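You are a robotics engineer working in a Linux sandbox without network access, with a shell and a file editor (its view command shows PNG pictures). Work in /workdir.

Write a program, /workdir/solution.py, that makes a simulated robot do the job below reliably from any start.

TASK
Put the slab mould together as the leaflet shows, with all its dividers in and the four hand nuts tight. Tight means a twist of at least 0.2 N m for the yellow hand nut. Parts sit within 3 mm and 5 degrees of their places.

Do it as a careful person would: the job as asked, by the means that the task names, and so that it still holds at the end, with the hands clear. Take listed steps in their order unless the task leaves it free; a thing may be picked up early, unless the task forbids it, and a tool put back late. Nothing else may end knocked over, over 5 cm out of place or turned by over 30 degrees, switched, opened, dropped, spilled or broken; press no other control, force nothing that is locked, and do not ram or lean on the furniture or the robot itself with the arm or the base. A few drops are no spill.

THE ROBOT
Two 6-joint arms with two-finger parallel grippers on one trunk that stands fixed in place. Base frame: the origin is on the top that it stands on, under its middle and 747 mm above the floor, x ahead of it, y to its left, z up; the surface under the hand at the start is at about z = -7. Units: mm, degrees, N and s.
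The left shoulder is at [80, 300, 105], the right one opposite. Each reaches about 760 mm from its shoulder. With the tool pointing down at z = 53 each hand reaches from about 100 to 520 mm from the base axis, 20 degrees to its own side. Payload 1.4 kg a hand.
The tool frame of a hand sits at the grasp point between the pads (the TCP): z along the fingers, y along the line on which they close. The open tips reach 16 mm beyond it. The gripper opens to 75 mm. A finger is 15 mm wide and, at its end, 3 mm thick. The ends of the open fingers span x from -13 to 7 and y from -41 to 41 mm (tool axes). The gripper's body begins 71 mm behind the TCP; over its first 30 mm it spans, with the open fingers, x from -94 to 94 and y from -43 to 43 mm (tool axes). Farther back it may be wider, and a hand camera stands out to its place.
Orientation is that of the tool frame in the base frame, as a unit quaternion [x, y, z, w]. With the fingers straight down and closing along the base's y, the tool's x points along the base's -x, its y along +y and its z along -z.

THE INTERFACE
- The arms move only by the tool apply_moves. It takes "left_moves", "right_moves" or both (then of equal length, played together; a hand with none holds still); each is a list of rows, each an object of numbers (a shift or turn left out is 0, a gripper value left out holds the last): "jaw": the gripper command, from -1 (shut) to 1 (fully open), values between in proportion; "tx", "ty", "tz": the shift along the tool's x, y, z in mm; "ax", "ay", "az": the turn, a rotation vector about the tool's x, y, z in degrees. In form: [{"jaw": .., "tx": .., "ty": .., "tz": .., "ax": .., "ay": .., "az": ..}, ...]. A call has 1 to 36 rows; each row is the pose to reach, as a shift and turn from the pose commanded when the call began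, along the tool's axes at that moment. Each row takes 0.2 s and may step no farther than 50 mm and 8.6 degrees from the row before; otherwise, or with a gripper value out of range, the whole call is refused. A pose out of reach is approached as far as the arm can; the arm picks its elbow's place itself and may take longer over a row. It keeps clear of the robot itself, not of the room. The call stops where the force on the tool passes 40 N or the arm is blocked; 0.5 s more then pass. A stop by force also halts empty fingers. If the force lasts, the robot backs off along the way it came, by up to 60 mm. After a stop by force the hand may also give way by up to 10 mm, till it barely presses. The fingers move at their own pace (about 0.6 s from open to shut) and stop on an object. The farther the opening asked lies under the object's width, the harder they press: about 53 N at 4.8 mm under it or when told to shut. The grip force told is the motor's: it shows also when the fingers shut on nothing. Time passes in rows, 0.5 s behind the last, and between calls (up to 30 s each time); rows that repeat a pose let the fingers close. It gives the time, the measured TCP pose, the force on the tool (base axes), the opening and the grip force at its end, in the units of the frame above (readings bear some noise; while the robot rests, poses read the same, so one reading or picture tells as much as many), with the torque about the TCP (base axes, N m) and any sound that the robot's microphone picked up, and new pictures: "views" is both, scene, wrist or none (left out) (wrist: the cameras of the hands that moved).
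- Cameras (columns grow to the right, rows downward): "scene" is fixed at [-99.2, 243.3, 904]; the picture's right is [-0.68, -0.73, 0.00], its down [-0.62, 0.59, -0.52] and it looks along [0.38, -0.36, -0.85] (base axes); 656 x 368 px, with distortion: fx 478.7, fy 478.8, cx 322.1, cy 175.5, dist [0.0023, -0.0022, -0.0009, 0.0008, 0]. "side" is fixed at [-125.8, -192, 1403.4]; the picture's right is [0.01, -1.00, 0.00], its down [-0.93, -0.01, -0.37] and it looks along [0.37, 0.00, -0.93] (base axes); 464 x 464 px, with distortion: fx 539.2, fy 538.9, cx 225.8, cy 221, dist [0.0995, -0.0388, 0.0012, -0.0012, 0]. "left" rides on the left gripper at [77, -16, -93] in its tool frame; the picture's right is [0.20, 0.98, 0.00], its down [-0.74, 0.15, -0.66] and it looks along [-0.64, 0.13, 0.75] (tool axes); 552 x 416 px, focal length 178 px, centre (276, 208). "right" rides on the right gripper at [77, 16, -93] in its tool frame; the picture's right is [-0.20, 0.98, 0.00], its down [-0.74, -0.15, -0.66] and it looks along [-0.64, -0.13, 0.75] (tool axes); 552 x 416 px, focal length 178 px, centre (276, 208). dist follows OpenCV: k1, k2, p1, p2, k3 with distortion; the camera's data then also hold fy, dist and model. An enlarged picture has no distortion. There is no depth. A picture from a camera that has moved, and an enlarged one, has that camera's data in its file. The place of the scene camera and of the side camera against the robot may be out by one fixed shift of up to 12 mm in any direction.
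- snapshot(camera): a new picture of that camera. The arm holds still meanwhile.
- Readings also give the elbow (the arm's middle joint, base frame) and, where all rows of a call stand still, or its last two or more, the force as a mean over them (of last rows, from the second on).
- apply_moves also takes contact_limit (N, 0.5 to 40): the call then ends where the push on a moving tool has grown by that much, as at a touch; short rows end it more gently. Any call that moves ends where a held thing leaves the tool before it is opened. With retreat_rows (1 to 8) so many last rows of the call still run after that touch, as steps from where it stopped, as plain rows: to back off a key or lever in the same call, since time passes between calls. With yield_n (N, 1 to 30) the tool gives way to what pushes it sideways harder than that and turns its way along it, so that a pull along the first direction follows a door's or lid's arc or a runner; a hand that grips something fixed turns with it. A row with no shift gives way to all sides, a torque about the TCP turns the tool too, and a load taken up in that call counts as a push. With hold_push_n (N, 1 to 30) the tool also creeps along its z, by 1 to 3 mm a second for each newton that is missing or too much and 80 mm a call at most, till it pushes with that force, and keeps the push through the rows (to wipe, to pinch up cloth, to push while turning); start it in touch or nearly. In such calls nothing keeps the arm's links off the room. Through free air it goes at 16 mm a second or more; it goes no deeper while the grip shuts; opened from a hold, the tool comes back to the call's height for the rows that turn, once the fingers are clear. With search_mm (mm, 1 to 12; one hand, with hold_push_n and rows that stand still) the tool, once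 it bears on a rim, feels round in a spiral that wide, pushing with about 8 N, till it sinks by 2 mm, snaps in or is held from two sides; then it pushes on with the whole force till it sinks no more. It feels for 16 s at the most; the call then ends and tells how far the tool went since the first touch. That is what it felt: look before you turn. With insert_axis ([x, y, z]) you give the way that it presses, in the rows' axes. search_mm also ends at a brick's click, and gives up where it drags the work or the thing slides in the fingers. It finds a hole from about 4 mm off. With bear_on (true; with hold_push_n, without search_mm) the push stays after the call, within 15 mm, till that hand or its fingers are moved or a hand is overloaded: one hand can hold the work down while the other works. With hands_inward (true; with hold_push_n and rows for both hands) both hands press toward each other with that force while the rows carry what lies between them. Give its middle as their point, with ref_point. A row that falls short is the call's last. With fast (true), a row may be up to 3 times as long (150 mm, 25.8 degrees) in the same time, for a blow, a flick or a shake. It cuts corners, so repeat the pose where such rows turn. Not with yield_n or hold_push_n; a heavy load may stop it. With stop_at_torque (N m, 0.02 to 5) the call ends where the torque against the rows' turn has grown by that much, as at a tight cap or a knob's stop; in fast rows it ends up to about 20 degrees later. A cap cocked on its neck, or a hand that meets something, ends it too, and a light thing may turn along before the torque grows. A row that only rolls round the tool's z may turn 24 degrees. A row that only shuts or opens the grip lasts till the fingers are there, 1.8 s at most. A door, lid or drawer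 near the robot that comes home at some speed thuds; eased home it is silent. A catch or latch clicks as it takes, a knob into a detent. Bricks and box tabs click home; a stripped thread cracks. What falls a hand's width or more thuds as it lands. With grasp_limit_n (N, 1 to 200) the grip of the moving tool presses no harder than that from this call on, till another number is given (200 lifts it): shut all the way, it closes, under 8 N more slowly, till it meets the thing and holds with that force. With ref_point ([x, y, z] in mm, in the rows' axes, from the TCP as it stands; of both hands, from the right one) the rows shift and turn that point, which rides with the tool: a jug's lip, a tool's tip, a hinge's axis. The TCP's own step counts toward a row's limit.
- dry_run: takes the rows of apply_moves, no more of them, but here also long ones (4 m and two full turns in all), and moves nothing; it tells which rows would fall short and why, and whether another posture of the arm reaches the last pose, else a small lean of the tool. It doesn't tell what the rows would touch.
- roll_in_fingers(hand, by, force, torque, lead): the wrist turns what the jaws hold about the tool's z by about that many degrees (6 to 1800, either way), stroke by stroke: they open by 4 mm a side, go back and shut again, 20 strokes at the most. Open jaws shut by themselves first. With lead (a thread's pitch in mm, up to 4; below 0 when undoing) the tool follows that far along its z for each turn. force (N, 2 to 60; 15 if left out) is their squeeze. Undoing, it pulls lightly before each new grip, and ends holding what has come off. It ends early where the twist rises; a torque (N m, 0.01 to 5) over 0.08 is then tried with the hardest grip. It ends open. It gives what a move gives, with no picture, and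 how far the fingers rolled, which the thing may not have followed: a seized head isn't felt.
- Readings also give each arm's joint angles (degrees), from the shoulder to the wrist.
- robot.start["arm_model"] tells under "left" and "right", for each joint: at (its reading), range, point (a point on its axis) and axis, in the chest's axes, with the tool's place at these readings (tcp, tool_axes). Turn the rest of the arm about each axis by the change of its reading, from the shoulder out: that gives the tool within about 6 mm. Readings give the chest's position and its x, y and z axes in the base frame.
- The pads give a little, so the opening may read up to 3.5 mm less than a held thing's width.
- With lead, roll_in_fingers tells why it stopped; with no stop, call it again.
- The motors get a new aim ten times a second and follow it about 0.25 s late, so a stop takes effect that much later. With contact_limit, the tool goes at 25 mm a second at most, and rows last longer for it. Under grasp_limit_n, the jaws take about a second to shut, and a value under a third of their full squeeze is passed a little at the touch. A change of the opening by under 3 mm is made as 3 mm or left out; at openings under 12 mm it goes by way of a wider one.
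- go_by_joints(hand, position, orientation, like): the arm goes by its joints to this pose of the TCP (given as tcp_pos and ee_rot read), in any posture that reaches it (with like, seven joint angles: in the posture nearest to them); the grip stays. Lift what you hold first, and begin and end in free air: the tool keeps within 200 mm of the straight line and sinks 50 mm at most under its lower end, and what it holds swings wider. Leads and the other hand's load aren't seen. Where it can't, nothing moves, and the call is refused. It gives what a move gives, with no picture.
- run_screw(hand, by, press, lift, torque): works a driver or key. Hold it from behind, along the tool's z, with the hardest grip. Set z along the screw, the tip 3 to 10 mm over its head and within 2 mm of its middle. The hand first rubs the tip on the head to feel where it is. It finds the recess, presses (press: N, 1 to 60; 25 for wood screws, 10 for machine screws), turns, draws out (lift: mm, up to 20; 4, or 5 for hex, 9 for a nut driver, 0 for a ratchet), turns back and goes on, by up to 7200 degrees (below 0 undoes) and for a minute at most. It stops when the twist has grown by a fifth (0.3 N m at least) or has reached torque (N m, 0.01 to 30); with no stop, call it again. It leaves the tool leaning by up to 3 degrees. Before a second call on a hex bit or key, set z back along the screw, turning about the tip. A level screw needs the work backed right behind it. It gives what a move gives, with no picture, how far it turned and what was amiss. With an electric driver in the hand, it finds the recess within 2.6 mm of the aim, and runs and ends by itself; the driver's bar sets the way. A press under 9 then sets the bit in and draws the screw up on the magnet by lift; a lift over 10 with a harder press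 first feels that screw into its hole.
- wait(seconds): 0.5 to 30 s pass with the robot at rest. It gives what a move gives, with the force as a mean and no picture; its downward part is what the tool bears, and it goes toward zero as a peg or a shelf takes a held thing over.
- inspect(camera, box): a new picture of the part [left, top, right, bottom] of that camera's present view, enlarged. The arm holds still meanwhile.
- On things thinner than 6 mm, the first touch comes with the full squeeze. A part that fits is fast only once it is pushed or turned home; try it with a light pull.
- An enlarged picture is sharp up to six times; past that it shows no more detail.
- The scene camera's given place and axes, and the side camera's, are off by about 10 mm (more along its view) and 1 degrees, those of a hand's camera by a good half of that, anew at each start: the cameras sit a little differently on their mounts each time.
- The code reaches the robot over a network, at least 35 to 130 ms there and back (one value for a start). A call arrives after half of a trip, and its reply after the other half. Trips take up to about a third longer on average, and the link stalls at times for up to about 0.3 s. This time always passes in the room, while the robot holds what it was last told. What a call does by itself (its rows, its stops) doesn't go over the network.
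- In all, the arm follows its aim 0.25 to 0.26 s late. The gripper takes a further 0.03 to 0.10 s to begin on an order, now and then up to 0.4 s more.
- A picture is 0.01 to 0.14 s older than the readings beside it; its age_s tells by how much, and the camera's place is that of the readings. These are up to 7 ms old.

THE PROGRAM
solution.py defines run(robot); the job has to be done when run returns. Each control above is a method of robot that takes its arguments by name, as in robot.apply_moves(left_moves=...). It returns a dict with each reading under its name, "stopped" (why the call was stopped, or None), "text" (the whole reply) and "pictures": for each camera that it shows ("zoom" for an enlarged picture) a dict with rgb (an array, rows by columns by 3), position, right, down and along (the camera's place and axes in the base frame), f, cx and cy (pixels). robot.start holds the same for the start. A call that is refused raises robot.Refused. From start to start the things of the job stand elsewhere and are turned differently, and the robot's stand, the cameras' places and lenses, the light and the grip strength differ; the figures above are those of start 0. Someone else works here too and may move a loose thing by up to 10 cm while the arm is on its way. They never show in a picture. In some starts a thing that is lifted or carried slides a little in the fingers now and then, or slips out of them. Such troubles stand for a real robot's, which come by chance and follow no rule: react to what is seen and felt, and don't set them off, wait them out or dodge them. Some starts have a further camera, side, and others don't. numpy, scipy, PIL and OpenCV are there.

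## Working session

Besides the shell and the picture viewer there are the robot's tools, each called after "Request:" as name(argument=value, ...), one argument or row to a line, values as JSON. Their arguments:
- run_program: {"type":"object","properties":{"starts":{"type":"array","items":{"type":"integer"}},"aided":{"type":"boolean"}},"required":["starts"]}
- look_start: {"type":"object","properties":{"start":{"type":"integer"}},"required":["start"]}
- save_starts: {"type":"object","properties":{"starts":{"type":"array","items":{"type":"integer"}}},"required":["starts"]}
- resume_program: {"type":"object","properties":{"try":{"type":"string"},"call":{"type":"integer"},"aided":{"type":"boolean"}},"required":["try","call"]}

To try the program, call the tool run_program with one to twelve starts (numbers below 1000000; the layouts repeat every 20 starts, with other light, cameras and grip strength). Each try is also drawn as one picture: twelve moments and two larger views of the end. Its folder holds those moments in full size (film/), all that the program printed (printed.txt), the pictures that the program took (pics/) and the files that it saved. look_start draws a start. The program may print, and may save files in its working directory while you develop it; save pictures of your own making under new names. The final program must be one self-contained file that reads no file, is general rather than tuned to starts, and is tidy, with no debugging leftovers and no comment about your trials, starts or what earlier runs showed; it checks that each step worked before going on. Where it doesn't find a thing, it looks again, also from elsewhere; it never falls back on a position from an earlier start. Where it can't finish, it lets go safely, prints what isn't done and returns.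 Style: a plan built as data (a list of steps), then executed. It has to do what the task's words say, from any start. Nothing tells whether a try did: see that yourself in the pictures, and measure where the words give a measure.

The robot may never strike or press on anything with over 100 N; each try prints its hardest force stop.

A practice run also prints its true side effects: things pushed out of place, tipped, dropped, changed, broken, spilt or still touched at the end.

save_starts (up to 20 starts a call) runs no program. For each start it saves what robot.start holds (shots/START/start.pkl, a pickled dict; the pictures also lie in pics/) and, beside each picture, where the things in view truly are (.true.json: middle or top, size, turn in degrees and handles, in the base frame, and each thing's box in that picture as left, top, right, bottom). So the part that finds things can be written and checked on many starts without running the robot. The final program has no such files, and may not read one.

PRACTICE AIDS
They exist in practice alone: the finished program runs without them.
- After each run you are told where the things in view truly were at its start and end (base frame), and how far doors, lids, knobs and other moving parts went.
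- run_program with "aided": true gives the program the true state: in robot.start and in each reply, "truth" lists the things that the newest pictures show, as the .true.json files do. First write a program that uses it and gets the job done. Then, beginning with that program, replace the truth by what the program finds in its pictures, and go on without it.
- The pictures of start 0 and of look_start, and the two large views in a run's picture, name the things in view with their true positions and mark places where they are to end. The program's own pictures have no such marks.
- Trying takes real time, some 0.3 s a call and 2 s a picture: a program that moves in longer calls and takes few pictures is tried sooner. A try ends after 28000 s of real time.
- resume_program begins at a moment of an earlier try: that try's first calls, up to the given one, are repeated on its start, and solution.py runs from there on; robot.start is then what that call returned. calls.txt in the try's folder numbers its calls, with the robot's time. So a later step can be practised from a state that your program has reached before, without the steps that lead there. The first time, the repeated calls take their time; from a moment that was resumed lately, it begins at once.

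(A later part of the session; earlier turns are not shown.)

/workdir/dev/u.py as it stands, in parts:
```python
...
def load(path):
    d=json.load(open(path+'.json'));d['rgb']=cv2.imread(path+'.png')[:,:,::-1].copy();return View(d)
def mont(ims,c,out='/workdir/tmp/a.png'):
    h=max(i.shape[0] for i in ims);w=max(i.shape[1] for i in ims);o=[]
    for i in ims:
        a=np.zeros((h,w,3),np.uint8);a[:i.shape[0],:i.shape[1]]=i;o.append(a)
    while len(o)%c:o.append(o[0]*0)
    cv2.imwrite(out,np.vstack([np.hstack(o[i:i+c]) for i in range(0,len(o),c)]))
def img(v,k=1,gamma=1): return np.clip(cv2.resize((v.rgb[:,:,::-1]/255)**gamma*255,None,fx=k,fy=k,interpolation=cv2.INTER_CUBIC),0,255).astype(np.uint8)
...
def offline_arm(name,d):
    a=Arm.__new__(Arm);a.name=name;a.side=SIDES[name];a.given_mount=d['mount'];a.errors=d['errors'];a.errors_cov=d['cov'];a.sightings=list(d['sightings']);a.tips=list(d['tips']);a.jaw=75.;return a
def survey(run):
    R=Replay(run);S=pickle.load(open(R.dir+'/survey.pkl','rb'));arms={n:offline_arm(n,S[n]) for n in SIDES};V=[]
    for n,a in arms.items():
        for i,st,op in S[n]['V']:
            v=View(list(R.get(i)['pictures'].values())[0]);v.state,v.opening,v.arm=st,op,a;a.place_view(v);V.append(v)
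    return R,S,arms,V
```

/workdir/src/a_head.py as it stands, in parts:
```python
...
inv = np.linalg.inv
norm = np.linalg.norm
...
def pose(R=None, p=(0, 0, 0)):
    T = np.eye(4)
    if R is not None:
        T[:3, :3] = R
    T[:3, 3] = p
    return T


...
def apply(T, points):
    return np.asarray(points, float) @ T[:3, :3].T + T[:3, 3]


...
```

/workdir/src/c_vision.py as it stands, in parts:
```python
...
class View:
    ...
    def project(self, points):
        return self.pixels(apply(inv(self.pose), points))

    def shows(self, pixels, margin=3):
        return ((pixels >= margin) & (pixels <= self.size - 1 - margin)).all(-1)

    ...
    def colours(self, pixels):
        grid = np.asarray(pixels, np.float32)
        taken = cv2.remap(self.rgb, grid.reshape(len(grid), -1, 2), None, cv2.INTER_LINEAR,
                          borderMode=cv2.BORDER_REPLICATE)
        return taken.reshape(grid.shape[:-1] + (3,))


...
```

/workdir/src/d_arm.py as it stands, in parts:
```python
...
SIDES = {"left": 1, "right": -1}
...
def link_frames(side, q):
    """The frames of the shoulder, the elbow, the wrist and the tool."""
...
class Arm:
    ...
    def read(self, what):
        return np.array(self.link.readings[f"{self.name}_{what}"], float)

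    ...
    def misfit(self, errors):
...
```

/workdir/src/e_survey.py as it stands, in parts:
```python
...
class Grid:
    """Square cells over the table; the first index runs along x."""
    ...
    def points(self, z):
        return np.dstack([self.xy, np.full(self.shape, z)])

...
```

Request:
run_program(
  starts=[4,5,15,18],
)

```text
start 4: the program ran to its end; ended at 155 s after 141 calls; force stops 0; side effects: none; picture: runs/010_start4/film.png
truly, at the start (base frame, mm): long mould wall middle [468.0, -534.0, 21.0], turned -180.0 degrees; short mould wall middle [384.0, -316.0, 29.0], turned 6.0 degrees; long mould wall middle [495.0, -183.0, 21.0], turned 93.0 degrees; short mould wall middle [379.0, -274.0, 29.0], turned 6.0 degrees; long divider middle [385.0, 296.0, 24.0], turned -1.0 degrees; long divider middle [384.0, 264.0, 24.0], turned -1.0 degrees; short divider middle [384.0, 232.0, 24.0], turned -1.0 degrees; short divider middle [384.0, 200.0, 24.0], turned -1.0 degrees; short divider middle [383.0, 168.0, 24.0], turned -1.0 degrees; short divider middle [383.0, 136.0, 24.0], turned -1.0 degrees; clamp bar middle [435.0, -479.0, 3.0], turned 2.0 degrees; clamp bar middle [410.0, -587.0, 3.0], turned 5.0 degrees; yellow hand nut middle [426.0, 377.0, 3.0], turned 164.0 degrees; yellow hand nut middle [313.0, 425.0, 3.0], turned 71.0 degrees; yellow hand nut middle [508.0, 154.0, 3.0], turned -81.0 degrees; yellow hand nut middle [485.0, 343.0, 3.0], turned -86.0 degrees
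truly, at the end (base frame, mm): long mould wall middle [468.0, -534.0, 21.0], turned -180.0 degrees; short mould wall middle [384.0, -316.0, 29.0], turned 6.0 degrees; long mould wall middle [495.0, -183.0, 21.0], turned 93.0 degrees; short mould wall middle [379.0, -274.0, 29.0], turned 6.0 degrees; long divider middle [385.0, 296.0, 24.0], turned -1.0 degrees; long divider middle [384.0, 264.0, 24.0], turned -1.0 degrees; short divider middle [384.0, 232.0, 24.0], turned -1.0 degrees; short divider middle [384.0, 200.0, 24.0], turned -1.0 degrees; short divider middle [383.0, 168.0, 24.0], turned -1.0 degrees; short divider middle [383.0, 136.0, 24.0], turned -1.0 degrees; clamp bar middle [435.0, -479.0, 3.0], turned 2.0 degrees; clamp bar middle [410.0, -587.0, 3.0], turned 5.0 degrees; yellow hand nut middle [313.0, 425.0, 3.0], turned 71.0 degrees; yellow hand nut middle [508.0, 154.0, 3.0], turned -81.0 degrees; wall rack middle [386.0, -337.0, 8.0], turned -84.0 degrees; divider rack middle [384.0, 216.0, 8.0], turned -91.0 degrees
plate [354.23 -36.89] 92.23829587254639
left 11 2 [19.43 31.14 -3.    0.16 -0.99 -0.04 -0.11  0.63 -0.07  1.86  0.3   0.59 -2.09  0.06  1.64  0.43 -0.05 -0.09] 
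 tips [-0.51  0.6   1.08 -0.21] chi [5.04 4.31 2.65 1.76 0.67 3.21 1.99 3.37 2.25 2.2  4.52]
right 11 2 [13.8  28.57 -3.83 -0.29 -0.91  0.    0.02  0.63 -0.65  0.62 -0.39  2.23  4.06  0.8  -5.7   0.37  0.35 -0.33] 
 tips [-1.14 -0.36  0.27  0.13] chi [0.34 2.   1.72 3.43 5.66 1.91 3.64 6.59 3.12 0.78 2.46]
real s 109 cpu 6 calls 141

start 5: the program ran to its end; ended at 148 s after 157 calls; force stops 0; side effects: none; picture: runs/010_start5/film.png
truly, at the start (base frame, mm): long mould wall middle [234.0, -113.0, 32.0], turned 5.0 degrees; short mould wall middle [475.0, 151.0, 24.0], turned -76.0 degrees; long mould wall middle [231.0, -72.0, 32.0], turned 5.0 degrees; short mould wall middle [223.0, 12.0, 32.0], turned 5.0 degrees; long divider middle [434.0, 612.0, 28.0], turned -1.0 degrees; long divider middle [434.0, 580.0, 28.0], turned -1.0 degrees; short divider middle [434.0, 548.0, 28.0], turned -1.0 degrees; short divider middle [434.0, 516.0, 28.0], turned -1.0 degrees; short divider middle [433.0, 484.0, 28.0], turned -1.0 degrees; short divider middle [433.0, 452.0, 28.0], turned -1.0 degrees; clamp bar middle [337.0, -177.0, 6.0], turned -1.0 degrees; clamp bar middle [265.0, -246.0, 6.0], turned -173.0 degrees; yellow hand nut middle [204.0, 629.0, 7.0], turned 102.0 degrees; yellow hand nut middle [527.0, 687.0, 7.0], turned 15.0 degrees; yellow hand nut middle [482.0, 367.0, 7.0], turned 87.0 degrees; yellow hand nut middle [593.0, 667.0, 7.0], turned -85.0 degrees
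truly, at the end (base frame, mm): long mould wall middle [234.0, -113.0, 32.0], turned 5.0 degrees; short mould wall middle [475.0, 151.0, 24.0], turned -76.0 degrees; long mould wall middle [231.0, -72.0, 32.0], turned 5.0 degrees; short mould wall middle [223.0, 12.0, 32.0], turned 5.0 degrees; long divider middle [434.0, 612.0, 28.0], turned -1.0 degrees; long divider middle [434.0, 580.0, 28.0], turned -1.0 degrees; short divider middle [434.0, 548.0, 28.0], turned -1.0 degrees; short divider middle [434.0, 516.0, 28.0], turned -1.0 degrees; short divider middle [433.0, 484.0, 28.0], turned -1.0 degrees; short divider middle [433.0, 452.0, 28.0], turned -1.0 degrees; clamp bar middle [337.0, -177.0, 6.0], turned -1.0 degrees; clamp bar middle [265.0, -246.0, 6.0], turned -173.0 degrees; yellow hand nut middle [204.0, 629.0, 7.0], turned 102.0 degrees; yellow hand nut middle [527.0, 687.0, 7.0], turned 15.0 degrees; yellow hand nut middle [482.0, 367.0, 7.0], turned 87.0 degrees; yellow hand nut middle [593.0, 667.0, 7.0], turned -85.0 degrees
plate [302.58 221.31] 87.53096957552904
left 11 2 [-11.35   7.42  -7.64   0.16  -0.73   0.07  -0.     0.15   0.21   2.    -1.33  -0.58   3.85   1.68   3.6    0.58   0.52   0.34] 
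 tips [ 0.33  0.28 -0.22 -0.24] chi [5.92 3.14 0.44 1.46 3.58 3.24 0.61 0.85 1.7  5.43 0.89]
right 15 2 [-29.51   1.87  -4.38  -0.5   -0.65  -0.08  -0.21   0.36  -0.27  -1.61  -0.71   4.44  -4.21   4.88   6.02  -0.3   -0.47  -0.04] 
 tips [-0.79 -0.6   0.24  0.26] chi [5.8  4.91 0.66 4.12 1.39 7.21 2.48 6.64 2.26 1.98 9.11 5.15 3.16 6.39 1.47]
real s 113 cpu 6 calls 157

start 15: the program ran to its end; ended at 162 s after 141 calls; force stops 0; side effects: none; picture: runs/010_start15/film.png
truly, at the start (base frame, mm): long mould wall middle [397.0, -588.0, 15.0], turned 162.0 degrees; short mould wall middle [356.0, -273.0, 23.0], turned 6.0 degrees; long mould wall middle [360.0, -314.0, 23.0], turned 6.0 degrees; short mould wall middle [482.0, -53.0, 15.0], turned 82.0 degrees; long divider middle [345.0, 361.0, 19.0], turned 33.0 degrees; long divider middle [363.0, 334.0, 19.0], turned 33.0 degrees; short divider middle [381.0, 308.0, 19.0], turned 33.0 degrees; short divider middle [398.0, 281.0, 19.0], turned 33.0 degrees; short divider middle [416.0, 254.0, 19.0], turned 33.0 degrees; short divider middle [433.0, 228.0, 19.0], turned 33.0 degrees; clamp bar middle [430.0, -415.0, -3.0], turned -2.0 degrees; clamp bar middle [377.0, -476.0, -3.0], turned 1.0 degrees; yellow hand nut middle [317.0, 454.0, -3.0], turned 4.0 degrees; yellow hand nut middle [463.0, 503.0, -3.0], turned 129.0 degrees; yellow hand nut middle [153.0, 225.0, -3.0], turned 175.0 degrees; yellow hand nut middle [258.0, 476.0, -3.0], turned -174.0 degrees
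truly, at the end (base frame, mm): long mould wall middle [397.0, -588.0, 15.0], turned 162.0 degrees; short mould wall middle [356.0, -273.0, 23.0], turned 6.0 degrees; long mould wall middle [360.0, -314.0, 23.0], turned 6.0 degrees; short mould wall middle [482.0, -53.0, 15.0], turned 82.0 degrees; long divider middle [345.0, 361.0, 19.0], turned 33.0 degrees; long divider middle [363.0, 334.0, 19.0], turned 33.0 degrees; short divider middle [381.0, 308.0, 19.0], turned 33.0 degrees; short divider middle [398.0, 281.0, 19.0], turned 33.0 degrees; short divider middle [416.0, 254.0, 19.0], turned 33.0 degrees; short divider middle [433.0, 228.0, 19.0], turned 33.0 degrees; clamp bar middle [430.0, -415.0, -3.0], turned -2.0 degrees; clamp bar middle [377.0, -476.0, -3.0], turned 1.0 degrees; yellow hand nut middle [317.0, 454.0, -3.0], turned 4.0 degrees; yellow hand nut middle [463.0, 503.0, -3.0], turned 129.0 degrees; yellow hand nut middle [153.0, 225.0, -3.0], turned 175.0 degrees; yellow hand nut middle [258.0, 476.0, -3.0], turned -174.0 degrees
plate [336.99 -38.61] 89.72874068928522
left 11 2 [ -6.36 -27.99   2.65   0.23  -0.71  -0.32   0.33   0.46  -0.68  -0.61   1.84  -3.59   7.05  -2.07   5.02   0.07   0.15  -0.17] 
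 tips [ 0.11 -0.04 -0.39  0.11] chi [3.37 2.81 1.45 1.9  2.45 3.73 4.4  1.5  4.58 2.59 2.8 ]
right 11 2 [  4.47 -28.29   0.49  -0.22  -0.7   -0.23  -0.43   0.47  -0.45   2.74  -1.4    4.34   0.5    0.37   2.95   0.36  -0.07  -0.68] 
 tips [-0.49 -0.35 -0.21  0.26] chi [2.28 2.86 4.66 5.85 6.63 8.88 8.65 2.71 5.22 2.81 3.48]
real s 111 cpu 6 calls 141

start 18: the program ran to its end; ended at 161 s after 157 calls; force stops 0; side effects: none; picture: runs/010_start18/film.png
truly, at the start (base frame, mm): long mould wall middle [359.0, -90.0, 27.0], turned -2.0 degrees; short mould wall middle [425.0, 63.0, 19.0], turned 176.0 degrees; long mould wall middle [361.0, -48.0, 27.0], turned -2.0 degrees; short mould wall middle [364.0, 36.0, 27.0], turned -2.0 degrees; long divider middle [390.0, 669.0, 22.0], turned -14.0 degrees; long divider middle [382.0, 638.0, 22.0], turned -14.0 degrees; short divider middle [374.0, 607.0, 22.0], turned -14.0 degrees; short divider middle [367.0, 576.0, 22.0], turned -14.0 degrees; short divider middle [359.0, 545.0, 22.0], turned -14.0 degrees; short divider middle [351.0, 514.0, 22.0], turned -14.0 degrees; clamp bar middle [367.0, -145.0, 1.0], turned -2.0 degrees; clamp bar middle [419.0, -287.0, 1.0], turned -163.0 degrees; yellow hand nut middle [115.0, 582.0, 1.0], turned -60.0 degrees; yellow hand nut middle [488.0, 434.0, 1.0], turned 11.0 degrees; yellow hand nut middle [432.0, 770.0, 1.0], turned -159.0 degrees; yellow hand nut middle [519.0, 496.0, 1.0], turned -17.0 degrees
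truly, at the end (base frame, mm): long mould wall middle [359.0, -90.0, 27.0], turned -2.0 degrees; short mould wall middle [425.0, 63.0, 19.0], turned 176.0 degrees; long mould wall middle [361.0, -48.0, 27.0], turned -2.0 degrees; short mould wall middle [364.0, 36.0, 27.0], turned -2.0 degrees; long divider middle [390.0, 669.0, 22.0], turned -14.0 degrees; long divider middle [382.0, 638.0, 22.0], turned -14.0 degrees; short divider middle [374.0, 607.0, 22.0], turned -14.0 degrees; short divider middle [367.0, 576.0, 22.0], turned -14.0 degrees; short divider middle [359.0, 545.0, 22.0], turned -14.0 degrees; short divider middle [351.0, 514.0, 22.0], turned -14.0 degrees; clamp bar middle [367.0, -145.0, 1.0], turned -2.0 degrees; clamp bar middle [419.0, -287.0, 1.0], turned -163.0 degrees; yellow hand nut middle [115.0, 582.0, 1.0], turned -60.0 degrees; yellow hand nut middle [488.0, 434.0, 1.0], turned 11.0 degrees; yellow hand nut middle [432.0, 770.0, 1.0], turned -159.0 degrees; yellow hand nut middle [519.0, 496.0, 1.0], turned -17.0 degrees
plate [331.74 244.69] 87.20565661534258
left 11 2 [17.79 -8.27 -9.19 -0.   -0.95 -0.34  0.44  0.93 -1.74  5.15  0.87 -0.15  0.38 -1.89 -5.92  0.31 -0.07 -0.23] 
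 tips [-0.12  0.3   0.53 -0.48] chi [ 0.59  2.93 10.69  5.15  4.95  2.74  1.08  3.14  1.8  11.32 10.13]
right 15 2 [-3.07 -6.68 -2.86 -0.32 -0.72 -0.05  0.03  0.24 -0.75  0.21  1.63  1.51 -0.29 -0.81  3.13 -0.1  -0.36  0.44] 
 tips [-0.63 -0.81  0.3   0.06] chi [ 4.78 13.32  4.32  1.67  0.83  3.37  5.6   1.44  2.18  3.01  5.64  8.99  1.43  1.63  8.14]
real s 116 cpu 6 calls 157
```

```bash
cd /workdir && cat > tmp/t.py <<'E'
exec(open('/workdir/dev/u.py').read())
R,S,arms,V=survey('010_start4')
g=Grid(2.,(60,-750),(700,750))
def fingers_mask(v):
    m=np.ones(v.size[::-1],np.uint8)
    for s in v.screens:
        for b in s.shape.boxes:
            px=v.project(apply(s.pose,np.array(list(itertools.product(*b)))))
            cv2.fillConvexPoly(m,cv2.convexHull(np.clip(px,-3000,3000).astype(np.int32)),0)
    return m
ims=[]
for z in (12,48):
    P=g.points(z);C=[];
    for v in V:
        px=v.project(P);ok=v.shows(px)&(apply(inv(v.pose),P)[...,2]>20)
        d=P-v.pose[:3,3];ok&=norm(d[...,:2],axis=-1)<-1.7*d[...,2]
        ok&=cv2.remap(fingers_mask(v),px.astype(np.float32),None,cv2.INTER_NEAREST)>0
        C.append(np.where(ok[...,None],v.colours(px),np.nan).astype(np.float32))
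    C=np.array(C)
    ims.append(np.nan_to_num(np.nanmedian(C,0))[::-1,::-1,::-1].astype(np.uint8))
    ims.append(np.nan_to_num(np.nanmin(C,0))[::-1,::-1,::-1].astype(np.uint8))
ims+=[img(V[i],.77) for i in (24,25)]
mont(ims,2)
E
python3 tmp/t.py 2>&1 | grep -v Warn
```

```text
  ims.append(np.nan_to_num(np.nanmedian(C,0))[::-1,::-1,::-1].astype(np.uint8))
  ims.append(np.nan_to_num(np.nanmin(C,0))[::-1,::-1,::-1].astype(np.uint8))
```

View /workdir/tmp/a.png

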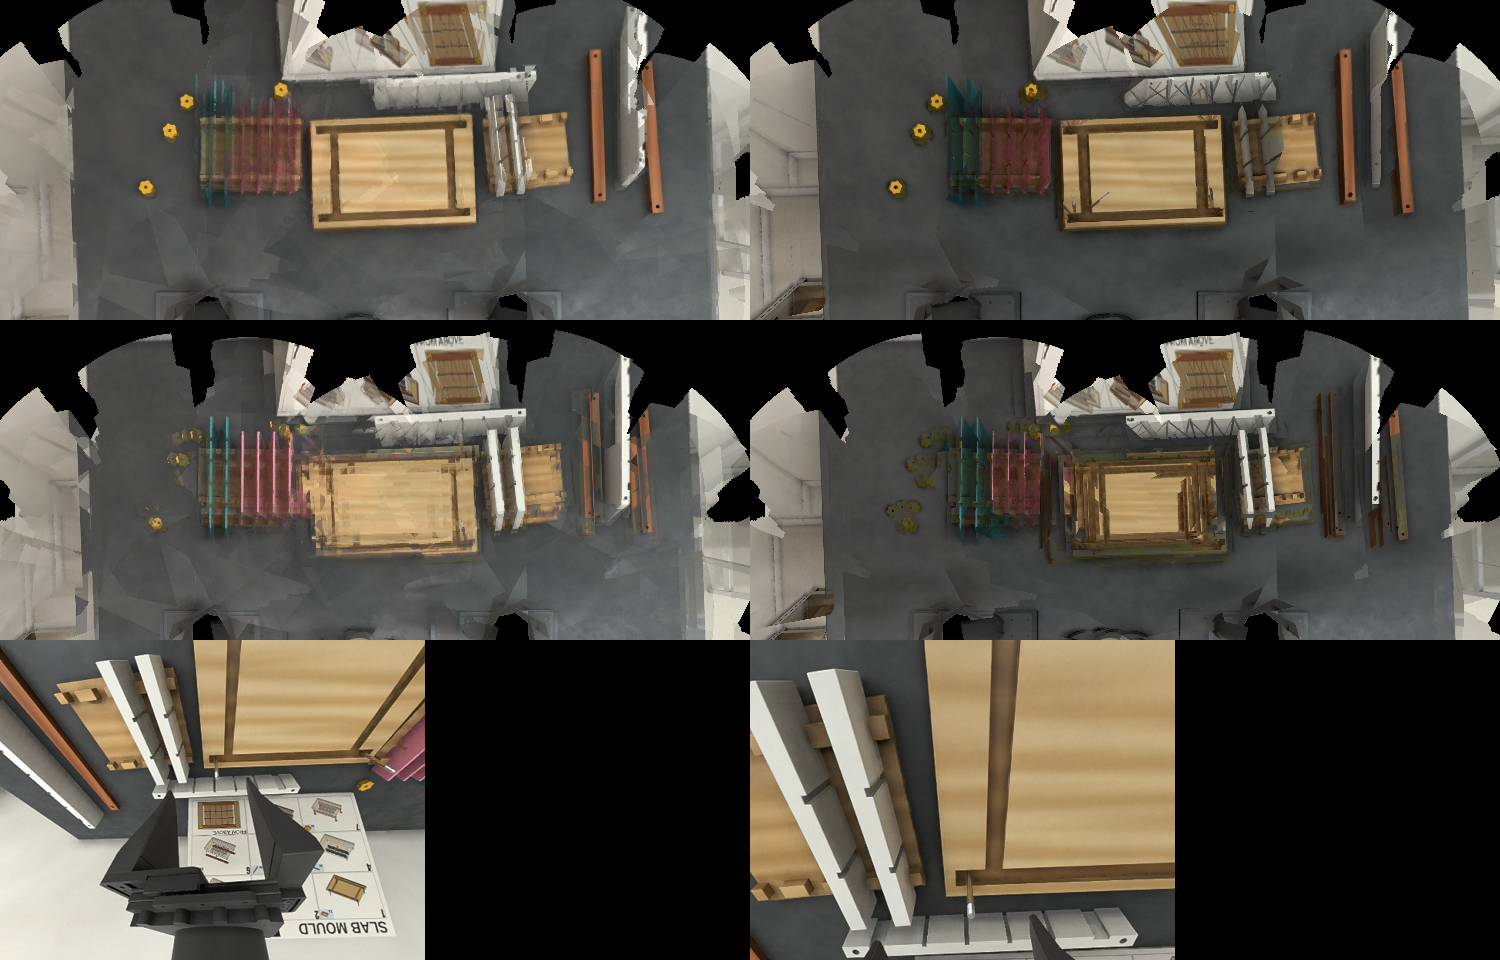

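```bash
cd /workdir
cat > tmp/t.py <<'E'
exec(open('/workdir/dev/u.py').read())
from scipy.optimize import least_squares
for run in ('009','010_start4','010_start5','010_start15','010_start18'):
    S=pickle.load(open(glob.glob(f'runs/{run}*')[0]+'/survey.pkl','rb'))
    for n in SIDES:
        a=offline_arm(n,S[n]);base=list(a.sightings)
        def lever(st):
            sh,el,wr,to=[f[:3,3] for f in link_frames(a.side,st[:6])];h=np.radians(-a.side*st[0]);u=np.array([np.cos(h),np.sin(h),0])
            hand=wr+(to-wr)*.4;fore=(el+wr)/2;up=(sh+el)/2
            return np.array([(1.4*(hand-sh)+1.0*(fore-sh)+1.3*(up-sh))@u,(1.4*(hand-el)+1.*(fore-el))@u,1.4*(hand-wr)@u])/100
        L=[lever(s[0]) for s in base]
        def f(x):
            a.sightings=[(s[0]+np.r_[0,x[18:]*l,0,0,0,0,0],s[1],s[2]) for s,l in zip(base,L)]
            return np.r_[a.misfit(x[:18]),x[18:]/[.5,.5,1]]
        c0=np.square(f(np.r_[a.errors,0,0,0])).sum();r=least_squares(f,np.r_[a.errors,0,0,0])
        print(run,n,len(base),round(c0,1),round(2*r.cost,1),r.x[3:5],r.x[18:],np.sqrt(np.diag(inv(r.jac.T@r.jac)))[18:])
E
python3 tmp/t.py; python3 - <<'E'
import json;d=json.load(open('/workdir/shots/0/pics/000_scene.true.json'));print([t for t in d['things'] if 'nut' in t['name']][0]);print({k:v for k,v in d.items() if k!='things'})
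E
```

```text
009 left 24 78.3 66.7 [ 0.49 -0.24] [0.05 0.02 0.36] [0.02 0.13 0.31]
009 right 24 87.0 78.2 [-0.13 -0.22] [ 0.06  0.22 -0.15] [0.02 0.19 0.26]
010_start4 left 11 41.5 31.0 [ 0.14 -0.97] [ 0.04 -0.04  0.33] [0.01 0.22 0.31]
010_start4 right 11 41.3 37.7 [-0.24 -0.92] [0.03 0.09 0.13] [0.02 0.21 0.24]
010_start5 left 11 33.1 29.0 [ 0.15 -0.82] [0.04 0.1  0.28] [0.02 0.22 0.27]
010_start5 right 15 70.6 40.3 [-0.35 -0.58] [0.06 0.16 0.08] [0.01 0.17 0.24]
010_start15 left 11 37.7 30.7 [ 0.21 -0.74] [ 0.04 -0.05  0.07] [0.01 0.18 0.31]
010_start15 right 11 61.5 49.6 [-0.15 -0.73] [0.05 0.04 0.38] [0.02 0.21 0.25]
010_start18 left 11 60.8 50.0 [-0.02 -0.97] [ 0.02 -0.03  0.68] [0.03 0.19 0.23]
010_start18 right 15 70.5 53.8 [-0.23 -0.69] [ 0.04 -0.08  0.27] [0.01 0.2  0.3 ]
{'name': 'yellow hand nut', 'centre': [656.0, 122.0, 0.0], 'size': [25.0, 25.0, 13.0], 'yaw': 48.0, 'tilt': 0, 'foot_top_z': [-7.0, 6.0], 'box': [129, 140, 142, 153]}
{'time_s': 0.0}
```

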